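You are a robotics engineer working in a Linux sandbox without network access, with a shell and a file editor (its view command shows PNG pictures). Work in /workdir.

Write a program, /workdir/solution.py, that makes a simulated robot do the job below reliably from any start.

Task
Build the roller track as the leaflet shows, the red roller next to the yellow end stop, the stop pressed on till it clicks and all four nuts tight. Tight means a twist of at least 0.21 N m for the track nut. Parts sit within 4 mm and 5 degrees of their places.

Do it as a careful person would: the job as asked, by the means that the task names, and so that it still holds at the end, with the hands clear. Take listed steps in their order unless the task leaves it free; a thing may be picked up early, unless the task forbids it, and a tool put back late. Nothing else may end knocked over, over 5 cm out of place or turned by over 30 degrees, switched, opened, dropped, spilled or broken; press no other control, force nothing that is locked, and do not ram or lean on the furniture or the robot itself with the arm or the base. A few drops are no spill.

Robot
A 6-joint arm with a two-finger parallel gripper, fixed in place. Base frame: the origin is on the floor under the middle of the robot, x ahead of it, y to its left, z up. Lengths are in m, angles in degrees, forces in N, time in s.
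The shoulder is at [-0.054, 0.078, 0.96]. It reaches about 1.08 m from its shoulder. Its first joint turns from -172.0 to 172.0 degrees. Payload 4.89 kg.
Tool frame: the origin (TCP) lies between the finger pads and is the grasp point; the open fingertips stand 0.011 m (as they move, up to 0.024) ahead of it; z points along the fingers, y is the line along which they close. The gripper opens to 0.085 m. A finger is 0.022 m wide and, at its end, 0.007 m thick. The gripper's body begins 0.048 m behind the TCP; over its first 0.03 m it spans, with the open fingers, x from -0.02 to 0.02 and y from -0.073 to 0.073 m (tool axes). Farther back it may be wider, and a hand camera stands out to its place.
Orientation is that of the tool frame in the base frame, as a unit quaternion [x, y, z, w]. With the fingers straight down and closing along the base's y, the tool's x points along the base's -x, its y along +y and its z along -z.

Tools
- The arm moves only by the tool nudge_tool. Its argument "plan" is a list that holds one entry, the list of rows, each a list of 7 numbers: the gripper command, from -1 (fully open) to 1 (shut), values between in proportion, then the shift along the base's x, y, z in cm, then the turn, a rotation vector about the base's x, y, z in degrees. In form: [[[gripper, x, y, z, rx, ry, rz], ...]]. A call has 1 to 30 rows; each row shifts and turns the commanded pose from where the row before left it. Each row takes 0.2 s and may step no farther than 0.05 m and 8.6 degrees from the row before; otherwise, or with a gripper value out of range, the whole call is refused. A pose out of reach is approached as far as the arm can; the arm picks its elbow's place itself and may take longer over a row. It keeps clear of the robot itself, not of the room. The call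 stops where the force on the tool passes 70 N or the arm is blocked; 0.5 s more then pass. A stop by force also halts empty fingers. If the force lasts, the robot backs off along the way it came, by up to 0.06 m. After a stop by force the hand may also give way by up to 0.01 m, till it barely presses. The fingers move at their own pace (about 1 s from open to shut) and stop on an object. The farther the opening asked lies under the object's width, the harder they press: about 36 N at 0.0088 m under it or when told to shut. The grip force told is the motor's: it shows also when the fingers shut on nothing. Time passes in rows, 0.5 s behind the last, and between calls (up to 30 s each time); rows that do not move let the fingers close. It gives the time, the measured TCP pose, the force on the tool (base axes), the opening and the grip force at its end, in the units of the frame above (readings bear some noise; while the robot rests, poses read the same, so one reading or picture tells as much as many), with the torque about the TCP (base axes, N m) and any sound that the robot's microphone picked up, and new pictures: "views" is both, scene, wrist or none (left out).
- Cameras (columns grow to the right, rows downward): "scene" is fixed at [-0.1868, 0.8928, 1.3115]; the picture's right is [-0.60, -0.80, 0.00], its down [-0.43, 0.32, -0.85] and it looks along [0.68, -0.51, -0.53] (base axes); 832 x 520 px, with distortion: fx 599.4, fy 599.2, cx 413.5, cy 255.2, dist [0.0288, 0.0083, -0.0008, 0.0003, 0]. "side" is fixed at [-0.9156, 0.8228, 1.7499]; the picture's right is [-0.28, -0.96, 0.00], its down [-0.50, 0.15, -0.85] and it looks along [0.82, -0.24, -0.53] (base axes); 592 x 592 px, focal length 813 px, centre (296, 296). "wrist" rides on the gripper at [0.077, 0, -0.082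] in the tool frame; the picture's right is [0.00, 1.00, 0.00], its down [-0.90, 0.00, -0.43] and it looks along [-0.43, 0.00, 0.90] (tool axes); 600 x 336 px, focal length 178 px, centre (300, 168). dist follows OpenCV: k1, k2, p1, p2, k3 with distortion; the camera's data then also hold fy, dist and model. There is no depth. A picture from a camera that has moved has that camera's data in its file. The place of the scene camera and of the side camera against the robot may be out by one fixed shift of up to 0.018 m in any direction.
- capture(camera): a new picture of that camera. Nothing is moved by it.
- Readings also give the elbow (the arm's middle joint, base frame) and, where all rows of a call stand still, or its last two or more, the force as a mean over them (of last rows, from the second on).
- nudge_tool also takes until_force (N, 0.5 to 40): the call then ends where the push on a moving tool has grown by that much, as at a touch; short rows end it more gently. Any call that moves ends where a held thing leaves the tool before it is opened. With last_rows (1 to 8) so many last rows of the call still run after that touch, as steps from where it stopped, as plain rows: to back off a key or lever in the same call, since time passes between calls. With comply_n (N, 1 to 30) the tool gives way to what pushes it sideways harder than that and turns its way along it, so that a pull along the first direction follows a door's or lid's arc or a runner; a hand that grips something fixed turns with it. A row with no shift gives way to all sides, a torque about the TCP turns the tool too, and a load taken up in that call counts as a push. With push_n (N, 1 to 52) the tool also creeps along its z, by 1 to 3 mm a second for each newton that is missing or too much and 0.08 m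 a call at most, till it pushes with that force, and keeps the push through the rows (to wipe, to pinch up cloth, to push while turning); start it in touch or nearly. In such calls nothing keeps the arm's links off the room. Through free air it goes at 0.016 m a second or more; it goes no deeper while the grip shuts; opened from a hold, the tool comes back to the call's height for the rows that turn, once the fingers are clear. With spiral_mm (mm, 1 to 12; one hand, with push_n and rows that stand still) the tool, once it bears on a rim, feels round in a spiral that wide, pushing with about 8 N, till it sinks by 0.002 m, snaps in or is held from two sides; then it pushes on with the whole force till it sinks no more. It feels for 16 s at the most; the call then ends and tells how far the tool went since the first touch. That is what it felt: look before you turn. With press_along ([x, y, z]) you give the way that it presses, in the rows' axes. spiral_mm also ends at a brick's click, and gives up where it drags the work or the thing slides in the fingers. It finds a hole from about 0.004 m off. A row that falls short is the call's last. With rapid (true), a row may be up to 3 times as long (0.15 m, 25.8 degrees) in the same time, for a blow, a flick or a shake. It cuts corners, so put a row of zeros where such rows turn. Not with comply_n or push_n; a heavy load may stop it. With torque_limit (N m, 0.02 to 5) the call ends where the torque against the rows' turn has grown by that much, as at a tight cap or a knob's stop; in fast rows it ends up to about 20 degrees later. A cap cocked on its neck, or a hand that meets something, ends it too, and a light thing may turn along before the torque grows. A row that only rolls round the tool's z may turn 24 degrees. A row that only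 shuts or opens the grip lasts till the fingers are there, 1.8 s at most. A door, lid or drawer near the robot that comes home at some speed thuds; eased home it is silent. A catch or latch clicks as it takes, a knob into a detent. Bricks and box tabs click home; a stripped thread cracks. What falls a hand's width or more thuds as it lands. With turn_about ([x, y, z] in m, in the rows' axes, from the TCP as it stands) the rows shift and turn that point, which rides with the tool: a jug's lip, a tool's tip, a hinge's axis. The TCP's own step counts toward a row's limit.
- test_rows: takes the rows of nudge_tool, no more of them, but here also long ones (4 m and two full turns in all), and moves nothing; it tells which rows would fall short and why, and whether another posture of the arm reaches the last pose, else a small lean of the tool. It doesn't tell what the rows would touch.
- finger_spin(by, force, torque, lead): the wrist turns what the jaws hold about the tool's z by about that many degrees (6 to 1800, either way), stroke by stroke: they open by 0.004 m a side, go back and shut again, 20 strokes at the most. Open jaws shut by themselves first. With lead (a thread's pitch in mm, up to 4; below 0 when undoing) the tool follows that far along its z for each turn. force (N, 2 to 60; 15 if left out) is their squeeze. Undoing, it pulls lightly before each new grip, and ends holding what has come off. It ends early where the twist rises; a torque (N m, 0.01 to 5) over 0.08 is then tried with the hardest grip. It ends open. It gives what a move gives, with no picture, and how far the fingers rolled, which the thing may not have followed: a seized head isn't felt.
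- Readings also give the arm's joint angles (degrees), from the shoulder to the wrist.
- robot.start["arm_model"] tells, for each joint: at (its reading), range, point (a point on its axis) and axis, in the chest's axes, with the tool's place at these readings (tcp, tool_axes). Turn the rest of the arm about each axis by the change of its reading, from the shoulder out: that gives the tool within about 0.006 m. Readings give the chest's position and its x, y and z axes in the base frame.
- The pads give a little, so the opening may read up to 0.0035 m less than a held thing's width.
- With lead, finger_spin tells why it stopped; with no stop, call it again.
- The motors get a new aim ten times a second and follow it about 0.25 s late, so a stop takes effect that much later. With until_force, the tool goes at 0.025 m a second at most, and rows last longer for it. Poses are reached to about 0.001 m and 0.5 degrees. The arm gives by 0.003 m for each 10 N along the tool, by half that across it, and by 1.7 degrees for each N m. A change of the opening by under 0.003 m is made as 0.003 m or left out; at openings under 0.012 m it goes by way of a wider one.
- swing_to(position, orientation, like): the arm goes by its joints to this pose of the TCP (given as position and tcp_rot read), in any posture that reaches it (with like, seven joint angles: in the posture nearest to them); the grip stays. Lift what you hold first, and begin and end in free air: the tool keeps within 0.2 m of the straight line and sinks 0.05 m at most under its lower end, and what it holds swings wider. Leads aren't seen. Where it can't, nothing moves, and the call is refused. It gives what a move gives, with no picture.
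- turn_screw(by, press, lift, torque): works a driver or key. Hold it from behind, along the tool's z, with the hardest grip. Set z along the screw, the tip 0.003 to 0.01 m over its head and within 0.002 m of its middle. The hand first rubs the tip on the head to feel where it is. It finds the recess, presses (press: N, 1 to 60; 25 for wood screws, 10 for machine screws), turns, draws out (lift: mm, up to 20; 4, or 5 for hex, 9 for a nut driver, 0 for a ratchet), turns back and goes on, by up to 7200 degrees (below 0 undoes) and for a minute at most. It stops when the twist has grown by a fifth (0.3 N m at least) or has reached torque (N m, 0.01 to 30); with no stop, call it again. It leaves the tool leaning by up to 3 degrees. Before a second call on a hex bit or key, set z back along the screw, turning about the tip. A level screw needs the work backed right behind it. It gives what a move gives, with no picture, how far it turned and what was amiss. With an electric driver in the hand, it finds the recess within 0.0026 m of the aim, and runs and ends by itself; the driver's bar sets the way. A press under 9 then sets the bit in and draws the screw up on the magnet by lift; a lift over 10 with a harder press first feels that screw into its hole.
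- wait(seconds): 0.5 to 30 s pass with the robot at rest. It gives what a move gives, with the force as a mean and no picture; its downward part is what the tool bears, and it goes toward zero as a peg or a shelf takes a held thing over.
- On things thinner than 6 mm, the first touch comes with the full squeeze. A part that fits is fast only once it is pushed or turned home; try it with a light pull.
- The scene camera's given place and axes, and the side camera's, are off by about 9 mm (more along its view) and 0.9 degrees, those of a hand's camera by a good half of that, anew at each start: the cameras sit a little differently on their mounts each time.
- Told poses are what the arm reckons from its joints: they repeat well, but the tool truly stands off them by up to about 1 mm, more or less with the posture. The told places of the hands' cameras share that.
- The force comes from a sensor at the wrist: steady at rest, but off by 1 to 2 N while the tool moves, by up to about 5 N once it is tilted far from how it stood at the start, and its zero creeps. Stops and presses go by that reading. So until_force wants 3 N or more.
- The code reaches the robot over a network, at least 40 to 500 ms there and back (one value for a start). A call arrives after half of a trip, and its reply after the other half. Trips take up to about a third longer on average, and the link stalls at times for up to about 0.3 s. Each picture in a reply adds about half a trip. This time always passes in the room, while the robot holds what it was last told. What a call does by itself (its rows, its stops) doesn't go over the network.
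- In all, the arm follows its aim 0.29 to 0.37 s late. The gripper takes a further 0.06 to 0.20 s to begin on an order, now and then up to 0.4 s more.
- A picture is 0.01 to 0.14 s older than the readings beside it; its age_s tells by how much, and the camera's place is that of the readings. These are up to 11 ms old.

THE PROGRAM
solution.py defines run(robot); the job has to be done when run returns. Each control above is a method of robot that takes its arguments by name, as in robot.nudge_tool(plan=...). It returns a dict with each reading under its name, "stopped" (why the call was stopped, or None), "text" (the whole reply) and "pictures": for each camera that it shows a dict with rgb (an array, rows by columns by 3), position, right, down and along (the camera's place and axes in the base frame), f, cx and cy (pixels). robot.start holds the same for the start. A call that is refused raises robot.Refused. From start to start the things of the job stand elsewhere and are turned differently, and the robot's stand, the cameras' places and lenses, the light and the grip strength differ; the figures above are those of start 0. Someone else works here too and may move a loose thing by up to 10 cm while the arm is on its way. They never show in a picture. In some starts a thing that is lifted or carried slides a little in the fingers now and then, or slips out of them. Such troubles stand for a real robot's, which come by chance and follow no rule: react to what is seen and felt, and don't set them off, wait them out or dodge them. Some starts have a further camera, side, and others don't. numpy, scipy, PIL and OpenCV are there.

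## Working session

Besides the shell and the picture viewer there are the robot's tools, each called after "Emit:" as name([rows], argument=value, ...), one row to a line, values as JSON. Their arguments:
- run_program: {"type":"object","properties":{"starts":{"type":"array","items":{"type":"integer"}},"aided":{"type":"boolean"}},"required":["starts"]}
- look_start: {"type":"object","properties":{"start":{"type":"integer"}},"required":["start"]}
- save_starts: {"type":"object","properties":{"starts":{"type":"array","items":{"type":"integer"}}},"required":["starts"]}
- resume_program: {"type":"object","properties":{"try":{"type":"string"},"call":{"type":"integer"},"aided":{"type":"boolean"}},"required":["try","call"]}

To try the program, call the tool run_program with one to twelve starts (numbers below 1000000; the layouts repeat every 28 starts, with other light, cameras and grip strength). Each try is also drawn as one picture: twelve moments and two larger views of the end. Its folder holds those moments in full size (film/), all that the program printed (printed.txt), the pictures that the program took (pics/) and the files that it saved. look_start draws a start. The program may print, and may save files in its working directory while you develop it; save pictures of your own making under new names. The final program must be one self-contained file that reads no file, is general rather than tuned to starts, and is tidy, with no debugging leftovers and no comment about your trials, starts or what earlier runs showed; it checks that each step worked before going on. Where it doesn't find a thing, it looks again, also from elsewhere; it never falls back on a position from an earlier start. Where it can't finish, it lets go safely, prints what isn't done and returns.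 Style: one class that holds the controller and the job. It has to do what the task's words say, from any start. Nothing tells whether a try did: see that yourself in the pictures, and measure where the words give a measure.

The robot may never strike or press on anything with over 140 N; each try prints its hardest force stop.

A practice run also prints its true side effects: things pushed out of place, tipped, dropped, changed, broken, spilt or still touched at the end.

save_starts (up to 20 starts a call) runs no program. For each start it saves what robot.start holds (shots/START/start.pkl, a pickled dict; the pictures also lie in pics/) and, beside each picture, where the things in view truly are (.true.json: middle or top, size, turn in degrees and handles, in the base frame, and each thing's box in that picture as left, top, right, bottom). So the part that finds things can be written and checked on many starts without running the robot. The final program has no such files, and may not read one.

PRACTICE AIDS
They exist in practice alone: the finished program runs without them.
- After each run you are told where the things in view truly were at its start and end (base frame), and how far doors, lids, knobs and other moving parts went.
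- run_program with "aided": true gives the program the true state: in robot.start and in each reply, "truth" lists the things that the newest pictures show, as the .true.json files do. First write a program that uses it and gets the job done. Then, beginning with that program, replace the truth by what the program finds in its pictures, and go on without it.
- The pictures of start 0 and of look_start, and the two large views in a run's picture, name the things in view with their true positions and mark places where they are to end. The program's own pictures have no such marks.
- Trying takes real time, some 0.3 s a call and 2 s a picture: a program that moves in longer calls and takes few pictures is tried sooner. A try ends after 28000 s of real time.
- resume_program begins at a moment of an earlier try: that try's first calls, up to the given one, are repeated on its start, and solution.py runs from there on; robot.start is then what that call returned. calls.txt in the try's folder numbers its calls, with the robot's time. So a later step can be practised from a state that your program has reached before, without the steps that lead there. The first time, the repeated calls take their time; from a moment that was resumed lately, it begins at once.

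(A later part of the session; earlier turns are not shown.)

```bash
cd /workdir && cat src/b_vision*
```

```text
def make_view(picture, mount, gain, tool=None, opening=85):
    """A picture with its camera's pose and the maps that the fits work on."""
    told = np.eye(4)
    axes = np.transpose([picture["right"], picture["down"], picture["along"]])
    told[:3, :3] = Rotation.from_matrix(axes).as_matrix()
    told[:3, 3] = np.multiply(picture["position"], 1000)
    lens = picture.get("dist")
    view = SimpleNamespace(
        told=told, camera=told @ mount, tool=tool,
        focal=np.array([picture["f"], picture.get("fy") or picture["f"]]),
        centre=np.array([picture["cx"], picture["cy"]]) - 0.5,
        lens=(0, 0) if lens is None else lens[:2])
    view.rgb = (np.asarray(picture["rgb"]) * gain).astype(np.float32)
    view.light = cv2.GaussianBlur((view.rgb / 255) ** 1.7, (0, 0), 0.6)
    view.smooth = cv2.GaussianBlur(view.rgb, (0, 0), 0.8)
    view.slopes, view.colours = slope_maps(view.smooth), colour_maps(view.smooth)
    view.blurred = {}
    hidden = np.ones(view.rgb.shape[:2], np.uint8)
    hidden[3:-3, 3:-3] = 0
    if tool is not None:
        for box in gripper_boxes(opening):
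            pixels = project(view, apply(tool, box)).clip(-3000, 3000)
            cv2.fillConvexPoly(hidden, cv2.convexHull(pixels.round().astype(np.int32)), 1)
    view.hidden = cv2.dilate(hidden, np.ones((5, 5), np.uint8)) > 0
    return view


def slope_maps(rgb):
    """Three maps that, weighted by x x, x y and y y of a normal, tell of an edge across it."""
    across, down = np.gradient(rgb, axis=1), np.gradient(rgb, axis=0)
    slopes = np.dstack([(across ** 2).sum(2), 2 * (across * down).sum(2), (down ** 2).sum(2)])
    return slopes / (slopes[..., :1] + slopes[..., 2:] + 30)


def colour_maps(rgb):
    """How much each pixel looks like each of COLOURS, from 0 to 1."""
    red, green, blue = np.moveaxis(np.log(rgb + 6), 2, 0)
    warmth, level = red - blue, rgb[..., 1]
    grey = ramp(warmth, -0.48, -0.33) * ramp(warmth, 0.32, 0.15)
    reddish = ramp(red - green, 0.5, 0.75)
    yellow = ramp(green - blue, 0.6, 0.85) * (1 - reddish)
    return np.dstack([
        grey * ramp(level, 25, 45), yellow, ramp(warmth, -0.33, -0.5), reddish,
        grey * ramp(level, 70, 110), grey * ramp(level, 55, 85),
        grey * ramp(level, 115, 90)]).astype(np.float32)


def gripper_boxes(opening):
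    """The corners of boxes that cover the gripper as the hand camera sees it, in tool axes."""
    tip, half = fingertip(opening), opening / 2
    boxes = [corners((-34, -30, -75), (34, 30, -67)), corners((-20, -30, -75), (20, 30, -53))]
    for side in (X + Y + Z, X - Y + Z):
        pad = corners((-11, half, tip - 38), (11, half + 7, tip))
        joint = corners((-12, half + 2, tip - 56), (12, half + 31, tip - 48))
        back = corners((-7, half + 2, tip - 30), (7, half + 13, tip - 13))
        root = corners((-20, 8, -75), (20, 70, -70))
        knuckle = corners((-19, half + 1, tip - 50), (19, half + 13, tip - 42))
        boxes += [pad * side, back * side, np.vstack([knuckle, joint, root]) * side]
    return boxes


def gripper_points(opening):
    """Points all over the gripper, its camera and the wrist, in tool axes."""
    boxes = [*gripper_boxes(opening), corners((60, -46, -110), (98, 46, -72)),
             corners((-42, -42, -240), (42, 42, -70))]
    return np.vstack([lattice(box, 6 if len(box) == 8 else 3) for box in boxes])


def project(view, points):
    local = (points - view.camera[:3, 3]) @ view.camera[:3, :3]
    flat = local[..., :2] / np.maximum(local[..., 2:], 1.0)
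    if any(view.lens):
        square = np.minimum((flat ** 2).sum(-1, keepdims=True), 1.5)
        flat = flat * (1 + view.lens[0] * square + view.lens[1] * square ** 2)
    return flat * view.focal + view.centre


def back_project(view, pixels, height):
    flat = (np.asarray(pixels) - view.centre) / view.focal
    rays = np.c_[flat, np.ones(len(flat))] @ view.camera[:3, :3].T
    return view.camera[:3, 3] + rays * (height - view.camera[2, 3]) / rays[:, 2:]


def cells(view, pixels):
    """Row and column indices of pixels; those outside fall on the hidden border."""
    rows, columns = view.hidden.shape
    return ((pixels[..., 1] + 0.5).clip(0, rows - 1).astype(int),
            (pixels[..., 0] + 0.5).clip(0, columns - 1).astype(int))


def colour_at(view, points, colour, unseen=np.nan):
    where = cells(view, project(view, points))
    return np.where(view.hidden[where], unseen, view.colours[(*where, COLOURS.index(colour))])


def covered(points, eye, kind, place):
    """Which points lie behind a part's box, seen from the eye."""
    start, half = apply(inv(place), eye), SHAPES[kind].size / 2
    rays = apply(inv(place), points) - start + 1e-9
    near, far = (-half - 0.5 - start) / rays, (half + 0.5 - start) / rays
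    enter, leave = np.minimum(near, far).max(1), np.maximum(near, far).min(1)
    return (enter < leave) & (enter > 0) & ((1 - enter) * norm(rays, axis=1) > 2)


def outline(view, parts, others=()):
    """The edge points of parts, given as (kind, pose), that the view should show."""
    eye, found = view.camera[:3, 3], []
    for index, (kind, place) in enumerate(parts):
        shape = SHAPES[kind]
        rows = shape.edges.copy()
        if shape.axis is not None:
            offset = apply(inv(place), eye)
            offset -= offset @ shape.axis * shape.axis
            radius, half = shape.size[1] / 2, (shape.size @ shape.axis / 2 - 2) * shape.axis
            facing, sine = offset / norm(offset), radius / norm(offset)
            for side in (-1, 1) if sine < 0.9 else ():
                out = sine * facing + side * np.sqrt(1 - sine ** 2) * np.cross(shape.axis, facing)
                front = (offset - radius * out) / norm(offset - radius * out)
                rows = np.vstack([rows, line_edge(radius * out - half, radius * out + half,
                                                  front, out, radius, 0, shape.colour)])
        rows[:, :3] = apply(place, rows[:, :3])
        rows[:, 3:9] = (rows[:, 3:9].reshape(-1, 3) @ place[:3, :3].T).reshape(-1, 6)
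        for other in [*parts[:index], *parts[index + 1:], *others]:
            rows = rows[~covered(rows[:, :3], eye, *other)]
        found.append(rows)
    rows = np.vstack(found)
    points, first, second = rows[:, :3], rows[:, 3:6], rows[:, 6:9]
    pixels = project(view, points)
    along = project(view, points + 0.1 * np.cross(first, second)) - pixels
    normals = along[:, ::-1] * (1, -1) / (norm(along, axis=1, keepdims=True) + 1e-9)
    widths, inward = [], []
    for face, other, width in ((first, second, rows[:, 9:10]), (second, first, rows[:, 10:11])):
        span = ((project(view, points - other * np.minimum(width, 10)) - pixels) * normals).sum(1)
        facing = ((eye - points) * face).sum(1) > 0
        widths.append(abs(span) * facing * np.maximum(width[:, 0] / 10, 1))
        inward.append(np.sign(span))
    wide, narrow = np.maximum(*widths), np.minimum(*widths)
    inward = np.where(widths[0] > widths[1], *inward)[:, None] * normals
    keep = (wide > 2.5) & ~view.hidden[cells(view, pixels)]
    return SimpleNamespace(
        view=view, points=points[keep], pixels=pixels[keep], inward=inward[keep],
        depth=np.minimum(wide[keep, None] / 2, 3), colour=rows[keep, 11].astype(int),
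        sharp=((narrow < 0.3) | (narrow > 2.8))[keep], outer=narrow[keep] < 0.3)


def scorer(edges, frame, count):
    """Two functions of many steps about a frame: how far each moves the edges in their picture,
    and how well it lays them on the picture when that is blurred."""
    view, few = edges.view, np.random.default_rng(0).permutation(len(edges.points))[:count]
    local = apply(inv(frame), edges.points[few])
    inward, depth, colour = edges.inward[few], edges.depth[few], edges.colour[few]
    weights = np.c_[inward[:, 0] ** 2, inward.prod(1), inward[:, 1] ** 2]

    def pixels_for(steps):
        turns = Rotation.from_rotvec(steps[:, 3:], degrees=True).as_matrix()
        return project(view, apply(frame, local @ turns.transpose(0, 2, 1) + steps[:, None, :3]))

    def sway(steps):
        return abs(((pixels_for(steps) - edges.pixels[few]) * inward).sum(2)).mean(1)

    def score(steps, blur):
        if blur not in view.blurred:
            view.blurred[blur] = [cv2.GaussianBlur(maps, (0, 0), blur)
                                  for maps in (view.slopes * (1 + blur / 2), view.colours)]
        slopes, colours = view.blurred[blur]
        pixels = pixels_for(steps)
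        on, inside, outside = (cells(view, pixels + k * inward) for k in (0, depth, -2 - blur))
        like = colours[(*inside, colour)]
        total = (slopes[on] * weights).sum(2).clip(0, 1) * (0.3 + 0.7 * like)
        total += 0.5 * (like - edges.outer[few] * colours[(*outside, colour)])
        return np.where(view.hidden[on], 0.3, total).mean(1)

    return sway, score


def search(outlines, frame, spread):
    """The motion, within the spread about a frame, that best lays outlines on their pictures."""
    sways, scores = zip(*(scorer(edges, frame, 40 + 100 // len(outlines)) for edges in outlines))
    sway = np.mean([sway(np.diag(spread)) for sway in sways], axis=0) + 0.1
    random = np.random.default_rng(0)
    steps = random.uniform(-1, 1, (3000, 6)) * spread
    steps[0] = 0
    for blur in (6, 3.6, 2.2, 1.3, 0.8, 0.45):
        if blur > max(norm(sway) / 5.5, 1):
            continue
        best = steps[np.argsort(-sum(score(steps, blur) for score in scores))[:30]]
        jitter = random.normal(size=(30, 30, 6)) * np.minimum(blur / sway, 0.3) * spread
        jitter[:, 0] = 0
        steps = (best[:, None] + jitter).reshape(-1, 6).clip(-spread, spread)
    return frame @ twist(best[0]) @ inv(frame)


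def measure(edges, reach):
    """Where the picture's nearest edge lies, in pixels inward of each point; nan if none does."""
    view = edges.view
    offsets = np.arange(-reach - 1, reach + 1.1, 0.5)
    line = edges.pixels[:, None] + offsets[:, None] * edges.inward[:, None]
    profile = 0
    for aside in (-0.8, 0.8):
        grid = (line + aside * edges.inward[:, None, ::-1] * (1, -1)).astype(np.float32)
        profile = profile + cv2.remap(view.light, grid[..., 0], grid[..., 1], cv2.INTER_CUBIC)
    slope = norm(profile[:, 2:] - profile[:, :-2], axis=2)
    before, here, after = slope[:, :-2], slope[:, 1:-1], slope[:, 2:]
    floor = np.maximum(0.4 * slope.max(1), 0.035 * norm(profile, axis=2).mean(1))
    peak = (here >= before) & (here > after) & (here > floor[:, None])
    place = offsets[2:-2] + 0.25 * (before - after) / np.minimum(before - 2 * here + after, -1e-9)
    nearest = np.where(peak, abs(place), np.inf).argmin(1)
    return np.where(peak.any(1), place[np.arange(len(place)), nearest], np.nan)


def register(views, parts, frame, spread, others=()):
    """Fit parts, moved as one, to pictures. The spread tells how far they may be off along and
    about the frame's axes. Gives their motion, its quality, and the edges that were matched."""
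    spread, motion = np.array(spread, float), np.eye(4)
    for reach in ([0] if spread[:3].max() > 2 else []) + [2.5, 1.5, 1.5]:
        moved = [(kind, motion @ place) for kind, place in parts]
        outlines = [outline(view, moved, others) for view in views]
        outlines = [edges for edges in outlines if len(edges.points) >= 16]
        if not outlines:
            return SimpleNamespace(motion=np.eye(4), quality=0.0)
        if not reach:
            motion = search(outlines, frame, spread)
            continue
        for edges in outlines:
            edges.found = measure(edges, reach)
            edges.good = good = edges.sharp & np.isfinite(edges.found)
            edges.local = apply(inv(motion @ frame), edges.points[good])
            edges.wanted = edges.pixels[good] + edges.found[good, None] * edges.inward[good]

        def misses(step):
            return np.concatenate([misfit(edges, frame @ twist(step)) for edges in outlines])

        sofar = inv(frame) @ motion @ frame
        step = np.r_[sofar[:3, 3], turn_between(np.eye(4), sofar)]
        slope = 100 * np.transpose([misses(step + unit) - misses(step) for unit in np.eye(6) / 100])
        for scale in (reach, reach / 2, 0.5, 0.4):
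            miss = misses(step)
            weighted = slope.T / (1 + (miss / scale) ** 2) ** 2
            step -= np.linalg.solve(weighted @ slope + np.diag(spread ** -2.0),
                                    weighted @ miss + step * spread ** -2.0)
        motion = frame @ twist(step) @ inv(frame)
    marks = sorted(judge(edges, motion @ frame) for edges in outlines)
    quality = sum(marks[-3:]) / min(len(views), max(2, len(marks)), 3)
    return SimpleNamespace(motion=motion, quality=quality, outlines=outlines)


def best_fit(views, parts, frame, spreads, others=()):
    """Fit with one spread after the other; a wider one has to do clearly better to be taken."""
    best = register(views, parts, frame, spreads[0], others)
    for spread in spreads[1:]:
        if best.quality < 0.92:
            fit = register(views, parts, frame, spread, others)
            best = fit if fit.quality > best.quality + 0.07 else best
    return best


def misfit(edges, frame):
    """By how many pixels the matched edges miss the picture's, with their frame at a pose."""
    pixels = project(edges.view, apply(frame, edges.local))
    return ((pixels - edges.wanted) * edges.inward[edges.good]).sum(1)


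def judge(edges, frame):
    """From 0 to 1: whether the edges are there, with the right colour inside and another one
    outside. The worst side counts for half."""
    view, agree = edges.view, ~edges.sharp & np.isfinite(edges.found)
    agree[edges.good] = abs(misfit(edges, frame)) < 0.9
    inside = cells(view, edges.pixels + edges.depth * edges.inward)
    outside = cells(view, edges.pixels - 2.5 * edges.inward)
    inner, outer = view.smooth[inside], view.smooth[outside]
    contrast = ramp(norm(inner - outer, axis=1) / (norm(inner + outer, axis=1) + 40), 0.02, 0.06)
    score = (agree * (0.25 + 0.75 * view.colours[(*inside, edges.colour)])
             * np.where(edges.outer, contrast, 1))
    alike = edges.inward @ edges.inward.T > 0.8
    return (score.mean() + ((alike @ score + 3 * score.mean()) / (alike.sum(1) + 3)).min()) / 2


def seek_bed(view, heights):
    """Find the bare bed by its yellow arrow on a grey plate. Gives its pose and the fit."""
    grid = np.mgrid[-180:181:10, -120:121:10, 8:9].reshape(3, -1).T
    on_plate = (abs(grid[:, 0]) < 145) & (abs(grid[:, 1]) < 90)
    plate = grid[on_plate & ((abs(grid[:, 0]) > 75) | (abs(grid[:, 1]) > 30))]
    around = grid[(abs(grid[:, 0]) > 165) | (abs(grid[:, 1]) > 105)]
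    arrow = np.array([(x, 0, 8) for x in range(-50, 50, 8)] + [(26, 11, 8), (26, -11, 8)])
    yellow = (view.colours[..., COLOURS.index("yellow")] > 0.3) & ~view.hidden
    count, labels, stats, _ = cv2.connectedComponentsWithStats(yellow.astype(np.uint8))
    guesses = []
    for label in (k for k in range(1, count) if 12 < stats[k, cv2.CC_STAT_AREA] < 8000):
        pixels = np.argwhere(labels == label)[:, ::-1]
        for height, flip in product(heights, (0, 180)):
            points = back_project(view, pixels, height + 8)
            axis = np.linalg.eigh(np.cov(points[:, :2].T))[1][:, 1]
            place = pose(points.mean(0) - 8 * Z, bearing(axis) + flip)
            score = (colour_at(view, apply(place, arrow), "yellow", 0.3).mean()
                     * colour_at(view, apply(place, plate), "grey", 0.6).mean() ** 2
                     * (1 - colour_at(view, apply(place, around), "grey", 0.5).mean()))
            guesses.append((score, place))
    best = None, SimpleNamespace(quality=0.0)
    for score, place in sorted(guesses, key=lambda guess: -guess[0])[:4]:
        if score > 0.15:
            fit = register([view], [("bed", place)], place, (14, 14, 20, 1.5, 1.5, 5))
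            if fit.quality > best[1].quality:
                best = fit.motion @ place, fit
    return best


def plan_view(view, maps, frame, half, height, cell):
    """Maps of a picture laid flat at a height about a frame; where they are seen; their points."""
    xs, ys = (np.arange(-h, h, cell) for h in half)
    points = apply(frame, np.dstack([*np.meshgrid(xs, ys), np.zeros((len(ys), len(xs)))]))
    points[..., 2] = height
    pixels = project(view, points)
    flat = cv2.remap(maps.astype(np.float32), pixels.astype(np.float32), None, cv2.INTER_LINEAR)
    return flat, ~view.hidden[cells(view, pixels)], points


def kernels(length, width, yaw, cell):
    """Two filters for a footprint with these half sizes: for its colour and for its long edges."""
    radius = int((np.hypot(length, width) + 14) / cell)
    xs, ys = np.meshgrid(*[np.arange(-radius, radius + 1) * cell] * 2)
    cos, sin = toward(yaw)[:2]
    a, b = abs(xs * cos + ys * sin) - length, abs(ys * cos - xs * sin) - width
    ends = (b < 0) & (a > 3) & (a < 12)
    if length == width:
        a = b = np.hypot(xs, ys) - length
        ends = (b > 3) & (b < 10)
    inside, sides = np.maximum(a, b) < -1, (a < 12) & (b > 3) & (b < 10)
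    rim = (a < 3) & (abs(b) < 3)
    colour = inside / inside.sum() - 0.4 * sides / sides.sum() - 0.3 * ends / ends.sum()
    return colour.astype(np.float32), (rim / rim.sum()).astype(np.float32)


def guesses(view, kind, rest, frame, known):
    """Where a picture may show a part that rests in a given way near a frame on the table, as
    (score, pose). The edges of known parts don't count."""
    shape, cell, rest = SHAPES[kind], 2.5, pose(rest[0] * Z, 0, *rest[1:])
    length, width, tall = (abs(rest[:3, :3]) @ shape.size / 2).round(1)
    level = frame[2, 3] + rest[2, 3] + tall * (shape.axis is None or abs(rest[2, :3] @ shape.axis))
    novel = np.ones(view.hidden.shape, np.uint8)
    novel[cells(view, outline(view, known).pixels)] = 0
    maps = np.dstack([view.smooth, view.colours[..., COLOURS.index(shape.colour)],
                      cv2.erode(novel, np.ones((5, 5)))])
    flat, seen, points = plan_view(view, maps, frame, (340, 290), level, cell)
    colour = np.where(seen, flat[..., 3], 0.3)
    slopes = slope_maps(flat[..., :3]) * (flat[..., 4] * seen)[..., None]
    yaws = [0] if length == width else np.arange(0, 180, 300 / max(length, width))
    scores = []
    for yaw in yaws:
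        x, y, _ = toward(yaw + 90)
        edges = slopes @ np.float32((1, 0, 1) if length == width else (x * x, x * y, y * y))
        scores.append(sum(cv2.filter2D(image, -1, kernel, borderType=cv2.BORDER_REPLICATE)
                          for image, kernel in zip((colour, edges), kernels(length, width, yaw, cell))))
    top, which = np.max(scores, axis=0), np.argmax(scores, axis=0)
    peaks = np.argwhere((top > 0.7) & (top >= cv2.dilate(top, np.ones((11, 11)))))
    return [(top[at], pose([*points[at][:2], frame[2, 3]], bearing(frame[:3, 0]) + yaws[which[at]]) @ rest)
            for at in sorted(map(tuple, peaks), key=lambda at: -top[at])[:8]]


def fit_resting(views, kind, place, known):
    """Fit a part that rests about as given. Gives the quality and the pose."""
    turn = 1000 / SHAPES[kind].size[0]
    spreads = (8, 8, 1, 0.2, 0.2, min(turn, 15)), (10, 8, 10, 6, min(turn, 8), min(turn, 15))
    fit = best_fit(views, [(kind, place)], footing(kind, place)[0], spreads, known)
    return fit.quality, unrolled(kind, fit.motion @ place)


def fit_fallen(views, kind, place, eye, known):
    """Fit a part that lies higher along the line of sight than given, and perhaps aslant."""
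    frame, ray = footing(kind, place)[0], eye - place[:3, 3]
    place, frame = shifted(place, 20 / ray[2] * ray), shifted(frame, 20 / ray[2] * ray)
    frame[:3, 2] = ray / norm(ray)
    frame[:3, 1] = np.cross(ray, frame[:3, 0]) / norm(np.cross(ray, frame[:3, 0]))
    frame[:3, 0] = np.cross(frame[:3, 1], frame[:3, 2])
    size = SHAPES[kind].size[0]
    tilt = np.clip(4000 / size, 14, 30)
    fit = register(views, [(kind, place)], frame,
                   (8 + size / 20, 8, 34 * norm(ray) / ray[2], tilt, tilt, tilt / 2), known)
    return fit_resting(views, kind, unrolled(kind, fit.motion @ place), known)


def distinct(kind, found):
    """Of finds that claim the same room, keep the best. Each begins with its score and pose."""
    kept = []
    for find in sorted(found, key=lambda find: -find[0]):
        if not any((abs(apply(inv(other[1]), find[1][:3, 3])) < SHAPES[kind].size / 2).all()
                   for other in kept):
            kept.append(find)
    return kept


def bare_table(views, frame):
    """Points on the table, each with its distance from the nearest thing or edge."""
    bare, cell = False, 4
    for view in views:
        logs = np.log(cv2.GaussianBlur(view.rgb, (0, 0), 1.5) + 6)
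        maps = np.dstack([np.diff(logs), np.hypot(*np.gradient(logs[..., 1]))])
        flat, seen, points = plan_view(view, maps, frame, (720, 400), frame[2, 3], cell)
        near = (abs(apply(inv(frame), points)) < (500, 200, 1)).all(2) & seen
        tint = norm(flat[..., :2] - np.median(flat[near, :2], axis=0), axis=2)
        bare = bare | (seen & (tint < 0.13) & (flat[..., 2] < 0.035))
    bare = np.pad(cv2.medianBlur(bare.astype(np.uint8), 3), 1)
    room = cell * cv2.distanceTransform(bare, cv2.DIST_L2, 5)[1:-1, 1:-1]
    return points[::2, ::2].reshape(-1, 3), room[::2, ::2].ravel()


def solve_mount(shots, bed):
    """From the bed's matched edges in several views: how the hand camera sits on its mount, where the
    bed is, and the typical miss in pixels."""
    start = np.r_[np.zeros(6), bed[:3, 3], bearing(bed[:3, 0]), np.zeros(3 * len(shots))]
    doubt = np.r_[[6] * 3, [0.7] * 3, [50] * 4, [0.06] * 3 * len(shots)]

    def misses(x):
        rows = [(x - start) / doubt]
        for edges, slack in zip(shots, x[10:].reshape(-1, 3)):
            edges.view.camera = edges.view.told @ twist(x[:6])
            rows.append(misfit(edges, pose(x[6:9] + slack, x[9])))
        return np.concatenate(rows)

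    x = least_squares(misses, start).x
    x = least_squares(misses, x, loss="soft_l1", f_scale=0.3).x
    return twist(x[:6]), pose(x[6:9], x[9]), np.percentile(abs(misses(x)), 75)


def levelled(place, height):
    return pose([*place[:2, 3], height], bearing(place[:3, 0]))


def hand(point, heading, pitch=0):
    """A tool pose with the fingers down and the camera looking toward the heading. With a pitch
    below 0 the gripper leans back, over its camera."""
    return pose(point, heading, pitch) @ DOWN


def shifted(place, offset):
    return pose(offset) @ place
```

```bash
cd /workdir && cat src/c_arm.py dev/tail.py
```

```text
class RollerTrack:
    """The arm's controller and the job."""

    def __init__(self, robot):
        self.robot = robot
        self.read(robot.start)
        self.aim = self.tool
        self.opening = 85.0
        self.mount, self.gain = np.eye(4), np.ones(3)
        self.bed = self.table = self.room = None
        self.built = [("bed", np.eye(4))]
        self.loose, self.bumps = [], []
        self.surveys = 0
        self.held = None
        self.links = self.measure_links(robot.start)

    # ---- The arm ----

    @staticmethod
    def measure_links(start):
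        model = start["arm_model"]
        points = 1000 * (np.array(model["point"]) + start["chest position"])
        tcp = 1000 * (np.array(model["tcp"]) + start["chest position"])
        axis, fingers = np.array(model["axis"][1]), np.array(model["axis"][6])
        flat = points - np.outer(points @ axis, axis)
        tool = (tcp - points[5]) @ fingers
        wrist = tcp - tool * fingers
        return SimpleNamespace(
            shoulder=np.r_[points[0, :2], points[1, 2]], tool=tool,
            arm=norm(flat[3] - flat[1]) + norm(flat[4] - flat[3]),
            aside=(wrist - points[0]) @ axis, wrist=norm(wrist - wrist @ axis * axis - flat[4]))

    def posture(self, place):
        """For a tool pose: how much farther the arm could stretch, its first and its last joint."""
        links, back, fingers = self.links, place[:3, 0], place[:3, 2]
        wrist = place[:3, 3] - links.tool * fingers - links.shoulder
        first = bearing(wrist) - np.degrees(np.arcsin(links.aside / max(norm(wrist[:2]), 200)))
        aside = toward(first + 90)
        out = np.cross(fingers, aside) / norm(np.cross(fingers, aside))
        spare = links.arm - norm(wrist - links.aside * aside - links.wrist * out)
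        return spare, first, bearing((-back @ out, np.cross(back, out) @ fingers))

    def reaches(self, place, spare=6):
        stretch, _, last = self.posture(place)
        return stretch > spare and abs(last) < 168

    def outward(self, point):
        return bearing(point - self.links.shoulder)

    def within_reach(self, place, spare=6):
        """The pose, drawn toward the robot as far as is needed to reach it."""
        for _ in range(6):
            lack = max(0, spare - self.posture(place)[0])
            place = shifted(place, -lack * toward(self.outward(place[:3, 3])))
        return place

    def read(self, reply):
        self.reply = reply
        self.tool = pose(np.multiply(reply["position"], 1000))
        self.tool[:3, :3] = Rotation.from_quat(reply["tcp_rot"]).as_matrix()
        self.width = 1000 * reply["width"]
        self.force = np.array(reply.get("mean force", reply["wrist_force"]))

    def send(self, path, rest=0, **options):
        """One call through a list of poses. Tells whether all of it ran."""
        rows, last = [], self.aim
        for place in [*path, *[path[-1]] * rest]:
            row = [1 - self.opening / 42.5, *(place - last)[:3, 3] / 10, *turn_between(last, place)]
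            rows.append([round(float(value), 5) for value in row])
            last = place
        self.read(self.robot.nudge_tool(plan=[rows], **options))
        self.aim = last
        if self.held and self.width < self.held.width:
            self.held, self.aim = None, self.tool
            raise RuntimeError("it slipped out of the fingers")
        return not self.reply["stopped"] and "out of reach" not in self.reply["text"]

    def line_to(self, goal, step):
        """Poses on the straight way to the goal, turning the way that the last joint allows."""
        start = self.aim
        (_, first, last), (_, new_first, new_last) = self.posture(start), self.posture(goal)
        swing = wrap(new_first - first) - (new_last - last)
        swing += wrap(bearing(goal[:3, 1]) - bearing(start[:3, 1]) - swing)
        lean = turn_between(start, pose(yaw=-swing) @ goal)
        way = (goal - start)[:3, 3]
        count = int(max(norm(way) / step, np.hypot(swing, norm(lean)) / 8)) + 1
        path = []
        for share in np.arange(1, count + 1) / count:
            place = pose(yaw=share * swing) @ twist(np.r_[0, 0, 0, share * lean]) @ start
            place[:3, 3] = start[:3, 3] + share * way
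            path.append(place)
        return path

    def move(self, goal, rest=0, **options):
        """Move through free air, bending the way inward where it would leave the arm's reach."""
        for _ in range(2):
            path, last = [], self.aim
            for place in self.line_to(goal, 28 if self.held else 42):
                place = self.within_reach(place, 2)
                count = int(norm((place - last)[:3, 3]) / 48) + 1
                path += [blend(last, place, (index + 1) / count) for index in range(count)]
                last = place
            while len(path) > 27 and self.send(path[:27]):
                path = path[27:]
            if len(path) <= 27 and self.send(path, rest, **options):
                return
            self.aim = self.tool
            if self.reply["stopped"]:
                break
        raise RuntimeError("the arm did not get where it was sent")

    def settle(self, goal):
        """Move to a pose exactly, correcting by the readings."""
        for _ in range(4):
            self.move(goal, 2)
            self.aim = blend(self.aim, self.tool, 0.6)
            if norm((self.tool - goal)[:2, 3]) + 2 * norm(turn_between(self.tool, goal)) < 1.3:
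                break

    def feel(self, goal, force=4, step=5, **options):
        """Move slowly and straight until something pushes back. Tells whether something did."""
        start, path = self.aim, self.line_to(goal, step)
        for first in range(0, len(path), 28):
            if not self.send(path[first:first + 28], until_force=force, **options):
                way = (goal - start)[:3, 3]
                share = np.clip((self.tool - start)[:3, 3] @ way / (way @ way + 1e-9), 0, 1)
                self.aim = blend(start, goal, share)
                return True
        return False

    def wiggle(self, size=1.0):
        """Sweep the hand to and fro by a hair as it sinks, so that a hole finds its stud."""
        sweep = [(0, 1.5), (0, -1.5), (0.9, -1.5), (0.9, 1.5), (-0.9, 1.5), (-0.9, -1.5), (0, 0)]
        self.send([shifted(self.aim, self.bed[:3, :3] @ (size * x, size * y, -0.2 * (index + 1)))
                   for index, (x, y) in enumerate(sweep) for _ in range(2)])

    def touch(self, point):
        """Set the shut fingertips on a point from above. Tells how much higher they met something."""
        goal = hand(point + fingertip(0) * Z, bearing(-self.aim[:3, 0]))
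        self.settle(shifted(goal, 25 * Z))
        self.feel(shifted(goal, -4 * Z), 4, 3)
        return (self.tool - goal)[2, 3]

    def grip(self, opening, **options):
        self.opening = float(np.clip(opening, 0, 85))
        self.send([self.aim], 1, **options)

    def rise(self, height):
        """Go straight up till the TCP is at least that high over the table."""
        lift = self.table[2, 3] + height - self.aim[2, 3]
        if lift > 1:
            self.move(self.within_reach(shifted(self.aim, lift * Z)))

    # ---- Looking ----

    def view(self):
        """The hand camera's picture of the last call."""
        return make_view(self.reply["pictures"]["wrist"], self.mount, self.gain,
                         self.tool, self.width)

    def look(self, goal=None):
        self.move(self.aim if goal is None else goal, 3, views="wrist")
        if goal is not None:
            self.aim = blend(self.aim, self.tool, 0.8)
        return self.view()

    def viewpoint(self, point, heading, pitch, distance):
        """A tool pose from which the hand camera has a point in its clear field. Where that is
        out of reach, it is swung about the point toward the robot."""
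        place = hand((0, 0, 0), heading, pitch)
        place = shifted(place, -apply(place, (-0.2 * X + 0.98 * Z) * distance + (77, 0, -82)))
        for _ in range(16):
            if self.posture(shifted(place, point))[0] < 6:
                place = twist(np.r_[0, 0, 0, 2.5 * toward(self.outward(point) - 90)]) @ place
        return self.within_reach(shifted(place, point))

    def front(self):
        """The bed's frame, turned so that its y points away from the robot."""
        away = self.bed[:3, 1] @ (self.bed[:3, 3] - self.links.shoulder) > 0
        return self.bed @ pose(yaw=0 if away else 180)

    def find_bed(self):
        """Find the bed roughly, in the first pictures or else by looking round."""
        heights = np.arange(-400, -39, 20) + self.links.shoulder[2]
        finds = [seek_bed(make_view(picture, np.eye(4), 1, self.tool if name == "wrist" else None),
                          heights) for name, picture in self.robot.start["pictures"].items()]
        guesses = [place for place, fit in sorted(finds, key=lambda find: -find[1].quality)
                   if fit.quality > 0.45]
        self.move(self.within_reach(shifted(self.aim, max(0, 1080 - self.aim[2, 3]) * Z)))
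        goals = [self.viewpoint(place[:3, 3], self.outward(place[:3, 3]), -10, 420)
                 for place in guesses]
        ahead = self.outward(self.aim[:3, 3])
        goals += [hand(self.links.shoulder + 550 * toward(angle) + 150 * Z, angle, -20)
                  for angle in np.clip(ahead + np.array([0, -30, -60, -90, 0, 30, 60]), -130, 130)]
        for goal in goals:
            place, fit = seek_bed(self.look(goal), heights)
            if fit.quality > 0.6:
                self.bed = levelled(place, place[2, 3])
                return
        raise RuntimeError("the bed was not found")

    def calibrate(self):
        """Look at the bed from several sides to learn its pose and the camera's own."""
        for _ in range(3):
            shots = []
            for turn, pitch, distance in ((0, -10, 330), (0, -35, 300), (80, -20, 260), (80, 15, 250),
                                          (0, 0, 240), (-80, 15, 250), (-80, -20, 260)):
                heading = bearing(self.front()[:3, 1]) + turn
                view = self.look(self.viewpoint(self.bed[:3, 3], heading, pitch, distance))
                place, fit = seek_bed(view, self.bed[2, 3] + np.array([-20, 0, 20]))
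                if fit.quality > 0.6:
                    self.bed = levelled(place, place[2, 3])
                    if not shots:
                        self.balance(view)
                    shots += fit.outlines
            if len(shots) >= 5:
                mount, bed, miss = solve_mount(shots, self.bed)
                if miss < 0.55:
                    self.mount, self.bed = mount, bed
                    self.table = self.front()
                    return
        raise RuntimeError("the bed was not seen well enough to measure it")

    def balance(self, view):
        """Set the camera's colour gains by the bed's grey."""
        grid = np.mgrid[-120:121:10, -70:71:10, 8:9].reshape(3, -1).T
        where = cells(view, project(view, apply(self.bed, grid[abs(grid[:, 1]) > 30])))
        self.gain = self.gain * BED_RGB / np.median(view.rgb[where][~view.hidden[where]], axis=0)


import pickle, time, traceback, sys
np.set_printoptions(suppress=True, linewidth=220)
LOG = open("log.txt", "w")
DROP, ONLY, CAP = 0, None, 1100
#OPTIONS#
def flat(a): return ' '.join(map(flat, a)) if isinstance(a, tuple) else str(a.tolist()).replace(', ', ' ') if isinstance(a, np.ndarray) else str(a)
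def log(*a): print(flat(a), file=LOG, flush=True)
def show(T): return np.r_[T[:3, 3], Rotation.from_matrix(T[:3, :3]).as_euler("ZYX", degrees=True)].round(1)
class Spy:
    def __init__(s, robot): s.r = robot; s.start = robot.start; s.Refused = robot.Refused; s.n = 0; s.last = robot.start; s.cap = CAP; s.held = None; s.rng = np.random.default_rng(int(abs(robot.start['pictures']['wrist']['rgb'].sum())) if robot.start.get('pictures') else 0)
    def __getattr__(s, name):
        def call(**k):
            if s.n > s.cap: raise KeyError('call cap')
            j = G['j']
            if j.held is not None and j.held is not s.held:
                s.held = j.held; s.fuse = int(s.rng.uniform(3, 45)) if s.rng.random() < DROP else 1e9
            if j.held is not None and name == 'nudge_tool' and DROP:
                rows = k['plan'][0]; s.fuse -= len(rows)
                if s.fuse < 0:
                    at = max(0, len(rows) + int(s.fuse)); g = 1 - (j.width + 12) / 42.5
                    k = dict(plan=[rows[:at][:26] + [[g, *r[1:]] for r in rows[at:at + 2]] + [[g] + [0] * 6, [1] + [0] * 6]]); log('   !! forced drop', s.n + 1, j.held.kind)
            s.n += 1; s.last = r = getattr(s.r, name)(**k)
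            extra = [l for l in r['text'].split('\n') if l.startswith('heard') or 'out of reach' in l]
            if extra or (r['stopped'] and 'until_force' not in k and 'torque_limit' not in k and name != 'finger_spin'): log('   !!', s.n, (r['stopped'] or '')[:60], extra)
            return r
        return call
G = {}
FITS, SURV, STATES = [], [], {}
_solve_mount, _best, _register, _print, _make_view = solve_mount, best_fit, register, print, make_view
def make_view(picture, mount, gain, tool=None, opening=85):
    v = _make_view(picture, mount, gain, tool, opening); v.info = dict(n=G['spy'].n, told=v.told, mount=mount, gain=gain, tool=tool, width=opening, truth=G['spy'].last.get('truth'))
    return v
def solve_mount(shots, bed):
    out = _solve_mount(shots, bed)
    log("mount", show(out[0]), "bed", show(out[1]), "miss", round(out[2], 3), len(shots))
    return out
def noted(plain):
    def wrapped(views, parts, frame, spread, others=()):
        fit = plain(views, parts, frame, spread, others)
        who = sys._getframe(1).f_code.co_name
        if who in ("track", "sight", "check_hold", "confirm", "inspect"):
            d = show(inv(frame) @ fit.motion @ frame)[:5]
            G.setdefault('q', []).append(f"{who[:2]}{fit.quality:.2f}".replace('0.', '.') + (flat(d) if abs(d).max() > 1.4 else ''))
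            FITS.append(dict(n=G['spy'].n, who=who, parts=[(k, p.copy()) for k, p in parts], frame=frame, spread=spread, others=[(k, p.copy()) for k, p in others], motion=fit.motion, quality=fit.quality, views=[{**v.info, 'truth': None} for v in views]))
        return fit
    return wrapped
register, best_fit = noted(register), noted(best_fit)
def print(*a, **k):
    if k: return _print(*a, **k)
    log("TROUBLE", G['spy'].n, *a, *G.pop('q', ''))
def trace(name, after=None):
    plain = getattr(RollerTrack, name)
    def wrapped(self, *a, **k):
        out = plain(self, *a, **k)
        log(f"{G['spy'].n} {name}", after(self, out, *a) if after else '', *G.pop('q', ''))
        return out
    setattr(RollerTrack, name, wrapped)
def rel(j): return show(inv(j.bed) @ j.tool @ j.held.grip) if j.held else ''
def state(j): return pickle.dumps({k: v for k, v in vars(j).items() if k not in ('robot', 'reply', 'room')})
_stock = RollerTrack.take_stock
def stock(self, views, frames, seats):
    SURV.append(dict(n=G['spy'].n, state=state(self), views=[v.info for v in views], frames=frames, seats=seats)); old = [p[:3, 3].copy() for k, p in self.loose]; t = time.time()
    _stock(self, views, frames, seats)
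    new = [(k, show(inv(self.table) @ p).round().astype(int)) for k, p in self.loose if not any(norm(p[:3, 3] - o) < 4 for o in old)]
    log(f"{G['spy'].n} survey {time.time() - t:.0f}s missing", [k for k in HANDLING if self.missing(k)], 'new', tuple(new), *G.pop('q', ''))
RollerTrack.take_stock = stock
trace('pull_bed', lambda j, o, *a: (a[0].round(), show(j.bed)[:4]))
trace('take', lambda j, o, *a: (j.held.kind, round(j.width, 1), j.reply['grasp_force'], round(j.held.opening), show(DOWN @ j.held.grip)))
trace('settle', lambda j, o, *a: (rel(j),))
trace('lower', lambda j, o, *a: (o, rel(j), j.force.round(1)))
trace('put_down', lambda j, o, *a: show(inv(j.table) @ o[1]))
trace('confirm', lambda j, o, *a: (a[0], j.reply['time']))
trace('tighten', lambda j, o, *a: (j.reply['text'].split('\n')[-3], j.reply['time']))
trace('find_holes', lambda j, o, *a: show(inv(j.table) @ a[0][1]))
trace('press', lambda j, o, *a: (j.force.round(1), show(inv(j.bed) @ j.tool)[:3]))
trace('touch', lambda j, o, *a: round(o, 1))
def saving(name):
    plain = getattr(RollerTrack, name)
    def wrapped(self, *a):
        STATES[G['spy'].n] = pickle.dumps({k: v for k, v in vars(self).items() if k not in ('robot', 'reply')})
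        log(f"== {G['spy'].n} {name}", a[0] if a else '', self.reply['time'])
        return plain(self, *a)
    setattr(RollerTrack, name, wrapped)
saving('attempt'); saving('free_the_hand')
if ONLY:
    _steps = RollerTrack.steps
    RollerTrack.steps = lambda self: [_steps(self)[i] for i in ONLY]
RESUME = None
#RESUME#
def run(robot):
    G['spy'] = spy = Spy(robot)
    if RESUME:
        G['j'] = j = RollerTrack.__new__(RollerTrack); vars(j).update(pickle.loads(RESUME[1])); j.robot = spy; j.read(robot.start); spy.n = RESUME[0]; spy.cap += spy.n
        if RESUME[2]: j.surveys = 0
    else:
        G['j'] = j = RollerTrack(spy)
    try:
        j.build(); log("DONE")
    except Exception:
        log(traceback.format_exc()); _print("FAILED", traceback.format_exc().splitlines()[-1])
    for name, what in (('states', STATES), ('fits', FITS), ('surv', SURV)): pickle.dump(what, open(name + '.pkl', 'wb'))
```

```bash
cd /workdir && sed -n 1,330p src/d_job.py
```

```text
    # ---- What lies where ----

    def assembly(self):
        return [(kind, self.bed @ place) for kind, place in self.built]

    def in_hand(self):
        return [(self.held.kind, self.tool @ self.held.grip)] if self.held else []

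    def others(self, part=None):
        """All that is known to lie about, but for one loose part."""
        return self.assembly() + [other for other in self.loose if other is not part]

    def obstacles(self, part=None):
        return self.others(part) + [("pin", self.bed @ pin) for pin in PINS] + self.bumps

    def missing(self, kind):
        return HANDLING[kind].count - sum(name == kind for name, _ in self.others())

    def loose_parts(self, kind):
        parts = [part for part in self.loose if part[0] == kind]
        if not parts:
            raise RuntimeError(f"no loose {kind} is in sight")
        return parts

    def track(self, views, wide=(15, 15, 1, 0.05, 0.05, 6), fresh=()):
        """Update the bed's pose from pictures. Rollers have play in their slots and only hide things."""
        bed = levelled(self.bed, self.table[2, 3])
        firm = [(kind, bed @ place) for kind, place in self.built if "roller" not in kind]
        others = [part for part in self.assembly() if "roller" in part[0]]
        fit = best_fit(views, firm, bed, [(2, 2, 0.5, 0.05, 0.05, 0.7), wide],
                       [*others, *fresh, *self.in_hand(), *self.loose])
        if fit.quality < 0.38:
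            raise RuntimeError("the track is not where it was seen")
        place = fit.motion @ bed
        self.bed = levelled(place, place[2, 3])

    def survey(self, seats=()):
        """Look over the whole table for the track, the loose parts and the room between them.
        Parts may also have dropped into the given seats."""
        self.rise(150)
        self.opening, self.surveys = 12, self.surveys + 1
        frames = [self.table @ pose((x, -60, 0)) for x in range(-400, 401, 200)]
        frames.sort(key=lambda frame: frame[:3, 3] @ self.table[:3, 0],
                    reverse=apply(inv(self.table), self.tool[:3, 3])[0] > 0)
        heading = bearing(self.table[:3, 1])
        views = [self.look(self.viewpoint(frame[:3, 3], heading, (-22, 5)[index % 2], 420))
                 for index, frame in enumerate(frames, self.surveys)]
        self.take_stock(views, frames, seats)

    def take_stock(self, views, frames, seats):
        self.room = bare_table(views, self.table)
        self.track(views[1:4], (110, 110, 1, 0.05, 0.05, 30))
        known = self.loose + [(kind, self.bed @ seat) for kind, seat in seats]
        self.loose = []
        for part in known:
            others = self.assembly() + [other for other in known[:-1] if other is not part]
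            self.accept(part[0], [fit_resting(views, *part, others)], 0.6)
        for fallen, kind in product((False, True), HANDLING):
            if not self.missing(kind):
                continue
            rests = SHAPES[kind].rests[:None if fallen or kind == "stop" else 1]
            finds, others = [], self.others()
            for rest in rests:
                found = [(*guess, view.camera[:3, 3]) for view, frame in zip(views, frames)
                         for guess in guesses(view, kind, rest, frame, others)]
                for _, place, eye in distinct(kind, found)[:5 + self.missing(kind)]:
                    if fallen:
                        finds.append(fit_fallen(views, kind, place, eye, others))
                    elif not clashes(kind, place, others):
                        finds.append(fit_resting(views, kind, place, others))
            self.accept(kind, finds, 0.45 if fallen else 0.58)

    def accept(self, kind, finds, least):
        """Count the best finds of a kind as loose parts, as far as such parts are missing."""
        for quality, place in sorted(finds, key=lambda find: -find[0]):
            on_table = bulk(kind, place)[:, 2].min() > self.table[2, 3] - (12 if kind == "nut" else 4)
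            if (quality > least and on_table and self.missing(kind)
                    and not clashes(kind, place, self.others())):
                self.loose.append((kind, place))

    def sight(self, part, view):
        """Update a loose part's pose from a close picture. Tells how far it was off."""
        kind, place = part
        size, askew = SHAPES[kind].size[0], kind == "nut" and not self.lies_flat(part)
        tilt = 20 if askew else 0.2
        spread = 9, 9, 1, tilt, tilt, tilt if kind == "nut" else 600 / size
        fit = register([view], [part], pose(place[:3, 3]), spread, self.others(part))
        if fit.quality < (0.3 if askew else 0.45):
            raise RuntimeError(f"the {kind} is not where it was seen")
        off = norm(bulk(kind, fit.motion @ place) - bulk(*part), axis=1).max()
        place[:] = unrolled(kind, fit.motion @ place)
        return off

    def lies_flat(self, part):
        """Whether a part rests on the table on one of its faces."""
        frame, size = footing(*part)
        return frame[2, 2] > 0.975 and frame[2, 3] - size[2] / 2 < self.table[2, 3] + 4

    def sits_at(self, part, seat, slack):
        """Whether both ends of a part are over their places in a seat, and no higher than the slack."""
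        kind, place = part
        end = SHAPES[kind].size / 2 * (Z if kind == "nut" else X)
        local = inv(self.bed @ seat) @ place
        miss = abs(local[:3, 3]) + abs(abs(local[:3, :3] @ end) - end)
        return norm(miss[:2]) < 5 and miss[2] < slack

    def check_hold(self, view):
        """Measure how the held part lies between the fingers."""
        kind = self.held.kind
        place = self.tool @ centred(kind, self.held.grip)
        frame = self.tool @ DOWN @ pose(-fingertip(self.width) * Z)
        firm = 4 if kind == "nut" else 1
        spreads = [(slide, 0.4, slide / firm, 0.05, turn / firm, 0.2)
                   for slide, turn in ((0.6, 0.3), (12, 12), (30, 35))]
        fit = best_fit([view], [(kind, place)], frame, spreads[:2])
        if fit.quality < 0.4:
            fit = best_fit([view], [(kind, place)], frame, spreads)
        if fit.quality > 0.33:
            self.held.grip = inv(self.tool) @ fit.motion @ place

    # ---- Taking and carrying ----

    def crowding(self, tool, opening, obstacles):
        """A cost for a tool pose: high where the gripper comes near things or is out of reach."""
        if not (self.reaches(tool) and self.reaches(shifted(tool, 60 * Z), 2)):
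            return np.inf
        points = apply(tool, gripper_points(opening))
        near = [part for part in obstacles if gap(tool[None, :3, 3], [part]) < 200]
        _, behind, height = apply(inv(self.table), points).T
        leaflet = (135 + 0.5 * height - behind).min()
        clear = min(gap(points, near), height.min() + 3)
        return 2 * max(0, 3 - clear) + 10 * max(0, -clear) + 0.1 * max(0, -leaflet)

    def grasp_for(self, part, flip=False):
        """The best way to take a part: its cost, the tool pose, the opening and the width to grip.
        A grasp for a flip comes in aslant, from the side that is to come up."""
        kind, place = part
        handling, obstacles = HANDLING[kind], self.obstacles(part)
        frame, (length, width, tall) = footing(kind, place)
        yaws, plays, options = (0, 180), (18, 12, 8) if width > 40 else (12, 8), []
        if kind == "nut" and not flip:
            frame, yaws = pose(place[:3, 3]), range(0, 360, 20)
            tall, plays = 16, plays if self.lies_flat(part) else (18, 12, 8)
        if flip and kind == "rail":
            frame, yaws = frame @ pose(yaw=bearing(place[:3, 2] @ frame[:3, :3])), (0,)
            width, plays, options = 34, (2,), [(0, (11.5, 0, 0), FLIP)]
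        elif flip:
            if kind == "stop" and abs(place[2, 0]) > 0.7:
                yaws = (bearing(place[:3, 2] @ frame[:3, :3]),)
            options = [(0, (max(length / 2 - 26, -4), 0, max(tall / 2 - 24, 11 - tall / 2)), FLIP)]
        else:
            floor = self.table[2, 3] + (0.5 if tall < 10 else 4)
            for depth, back, lean in product(handling.depths, handling.offsets, range(0, 29, 7)):
                lowest = floor + 11 * np.sin(np.radians(lean))
                cost = (0.3 * lean + 1.5 * handling.offsets.index(back)
                        + 0.4 * (handling.depths[0] - depth))
                options.append((cost, (-back, 0, tall / 2 - depth, lowest), -lean))
        best = np.inf, None, None
        for yaw, (cost, point, pitch), play in product(yaws, options, plays):
            tool = frame @ pose(yaw=yaw) @ hand(point[:3], 0, pitch)
            lift = max(0, point[3] - tool[2, 3]) if len(point) > 3 else 0
            tool = shifted(tool, lift * Z) @ pose(-fingertip(width) * Z)
            cost += 0.01 * abs(self.posture(tool)[2]) + 0.15 * (18 - play) + 0.5 * lift
            if cost < best[0]:
                cost += self.crowding(tool, width + play, obstacles)
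                best = min(best, (cost, tool, min(width + play, 85)), key=lambda grasp: grasp[0])
        return (*best, width)

    def travel(self, goal):
        """Go to a pose from above, turning over the table's front, where nothing tall stands."""
        tops = [bulk(*part)[:, 2].max() - self.table[2, 3] for part in self.others()]
        lowest = bulk(*self.in_hand()[0])[:, 2].min() if self.held else self.tool[2, 3] - 35
        height = max(STUD_TOP, *tops) + 18 + self.tool[2, 3] - lowest
        self.rise(height)
        above = shifted(goal, max(0, self.table[2, 3] + height - goal[2, 3]) * Z)
        if self.held and SHAPES[self.held.kind].size[0] > 100:
            for place in (self.aim, above):
                behind = apply(inv(self.table), apply(place @ self.held.grip, (0, 0, 0)))[1] + 30
                self.move(self.within_reach(shifted(place, -max(0, behind) * self.table[:3, 1])))
        self.move(self.within_reach(above))

    def take(self, part, flip=False):
        """Pick a loose part up, looking at it closely first."""
        kind, place = part
        askew, off = kind == "nut" and not self.lies_flat(part), np.inf
        for turn in range(4):
            cost, tool, opening, width = self.grasp_for(part, flip)
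            if cost > 60:
                raise RuntimeError(f"the gripper can't get at the {kind}")
            top = bulk(*part)[:, 2].max() - apply(tool, fingertip(width) * Z)[2]
            self.opening = opening
            if off < (5 if askew else 1.5) and norm(turn_between(self.aim, tool)) < 25:
                break
            above = self.within_reach(shifted(tool, (top + 45) * Z))
            if not turn or norm(turn_between(self.aim, tool)) > 10:
                self.travel(above)
            off = self.sight(part, self.look(above))
        self.move(shifted(tool, (top + 12) * Z))
        if self.feel(tool, 6, 6):
            if self.tool[2, 3] - tool[2, 3] > 3.5:
                tips = [(0, side * (opening / 2 + 3.5), fingertip(opening)) for side in (-1, 1)]
                self.bumps = self.bumps[-4:] + [("pin", pose(tip - 30 * Z)) for tip in apply(self.tool, tips)]
                raise RuntimeError(f"something is in the way to the {kind}")
            self.move(shifted(self.aim, 0.7 * Z))
        self.grip(0)
        if not (13 < self.width < 35 if askew else abs(self.width - width) < 2.5):
            raise RuntimeError(f"the fingers did not shut on the {kind}")
        self.loose, self.bumps = [other for other in self.loose if other is not part], []
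        grip = inv(self.tool) @ (pose(place[:3, 3]) if askew else place)
        self.held = SimpleNamespace(kind=kind, width=13 if askew else self.width - 4, opening=opening,
                                    grip=centred(kind, grip), askew=askew)
        self.held.home = self.tool @ self.held.grip
        self.move(shifted(self.aim, 25 * Z))

    def nearest(self, kind):
        """The loose part of a kind that is best to take next; one that lies on the track comes first."""
        def cost(part):
            return (min(self.grasp_for(part)[0], 100) + 0.05 * gap(bulk(*part), [("bed", self.bed)])
                    - 50 * self.on_track(part))

        return min(self.loose_parts(kind), key=cost)

    def on_track(self, part):
        points = apply(inv(self.bed), bulk(*part))
        return bool(((abs(points[:, :2]) < (155, 100)).all(1) & (points[:, 2] > 7)).any())

    def let_go(self):
        """Open the fingers and draw them off the part."""
        opening, self.held = self.held.opening, None
        self.grip(opening)
        self.move(shifted(self.aim, -25 * self.aim[:3, 2]))

    def free_spot(self, avoid=()):
        """A place on the table's front half with room for the held part and for the hand."""
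        points, room = self.room
        need = min(norm(SHAPES[self.held.kind].size) / 2 + 20, 70)
        local = apply(inv(self.table), points)
        reach = norm((points - self.links.shoulder)[:, :2], axis=1)
        keep = (room > need / 2) & (local[:, 1] < -20) & (reach > 450) & (reach < 850)
        points, room = points[keep], room[keep]
        if not len(points):
            raise RuntimeError(f"there is no room to put the {self.held.kind} down")
        track = distances(points, [("bed", self.bed), *avoid])
        room = np.min([room, track - 15, distances(points, self.loose)], axis=0)
        score = (np.minimum(room, need) + 0.3 * np.minimum(track, 2 * need)
                 - 0.02 * norm(points - self.tool[:3, 3], axis=1))
        return points[score.argmax()]

    def set_aside(self, flip=False, avoid=()):
        """Set the held part on a free spot of the table, tipped by a quarter turn if asked."""
        kind, held, spot = self.held.kind, self.held, self.free_spot(avoid)
        tool = inv(footing(kind, held.home)[0]) @ held.home @ inv(held.grip)
        lean = np.degrees(np.arcsin(tool[2, 0]))
        places = []
        for turn in range(-120, 121, 15):
            place = squared(hand(spot, self.outward(spot) + turn, lean - 90 * flip) @ held.grip, Z)
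            place[:3, 3] = spot + footing(kind, place)[1][2] / 2 * Z
            cost = self.crowding(place @ inv(held.grip), held.opening, self.obstacles())
            places.append((cost + self.overhang(kind, place) + 0.03 * abs(abs(turn) - 75 * (kind == "stop")), place))
        return self.put_down(min(places, key=lambda option: option[0])[1])

    def overhang(self, kind, place):
        """A cost for a place on the table: high where the part would not lie on bare table."""
        points, room = self.room
        body = bulk(kind, place)
        under = distances(points + (place[2, 3] - self.table[2, 3]) * Z, [(kind, place)]) < 10
        return (room[under] < 1).sum() + max(0, 15 - gap(body, self.others()))

    def put_down(self, place):
        """Lower the held part to a pose till it rests, and let go."""
        kind, held = self.held.kind, self.held

        def over(height):
            return shifted(place, height * Z) @ inv(held.grip)

        self.travel(over(30))
        view = self.look(over(30))
        if not held.askew:
            self.check_hold(view)
        self.move(over(12))
        if not self.feel(over(-10), 4, 3):
            raise RuntimeError(f"the {kind} did not come to rest")
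        part = kind, unrolled(kind, self.tool @ held.grip)
        part[1][2, 3] = place[2, 3]
        self.let_go()
        self.loose.append(part)
        return part

    # ---- Turning parts upright ----

    def find_holes(self, part):
        """Look at one narrow face of the stop, and turn its frame so that the holes lie at -z."""
        place, outward = part[1], self.outward(part[1][:3, 3])
        if (2 * Z - toward(outward)) @ place[:3, 2] > 0:
            place[:] = place @ pose(roll=180)
        if abs(place[2, 2]) > 0.7:
            goal = self.viewpoint(place[:3, 3], outward, 0, 230)
        else:
            goal = self.viewpoint(place[:3, 3], bearing(place[:3, 2]), -35, 210)
        self.travel(goal)
        view = self.look(goal)
        self.sight(part, view)
        spots = [(x, 0, -31) for x in (-PEG_Y, PEG_Y, -10, 0, 10)]
        levels = view.smooth[cells(view, project(view, apply(place, spots)))][:, 0]
        if levels[:2].mean() > 0.7 * levels[2:].mean():
            place[:] = place @ pose(roll=180)

    def upright(self, kind):
        """A loose part of a kind that lies the right way up; it is tipped over till it does."""
        part = self.nearest(kind)
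        for _ in range(8):
            flat, place = self.lies_flat(part), part[1]
            if kind == "stop" and flat and abs(place[2, 1]) < 0.7:
                self.find_holes(part)
            up = place[2, 2] if kind in ("rail", "stop") else abs(place[2, 2])
            if up > 0.7 and (flat or kind not in ("nut", "stop")):
                return part
            flip = flat and self.grasp_for(part, True)[0] < 12
            self.take(part, flip)
            askew = self.held.askew
            part = self.set_aside(flip)
            if askew:
                self.loose.pop()
                self.survey()
                part = self.nearest(kind)
        raise RuntimeError(f"the {kind} could not be turned upright")

    # ---- Building in ----
```

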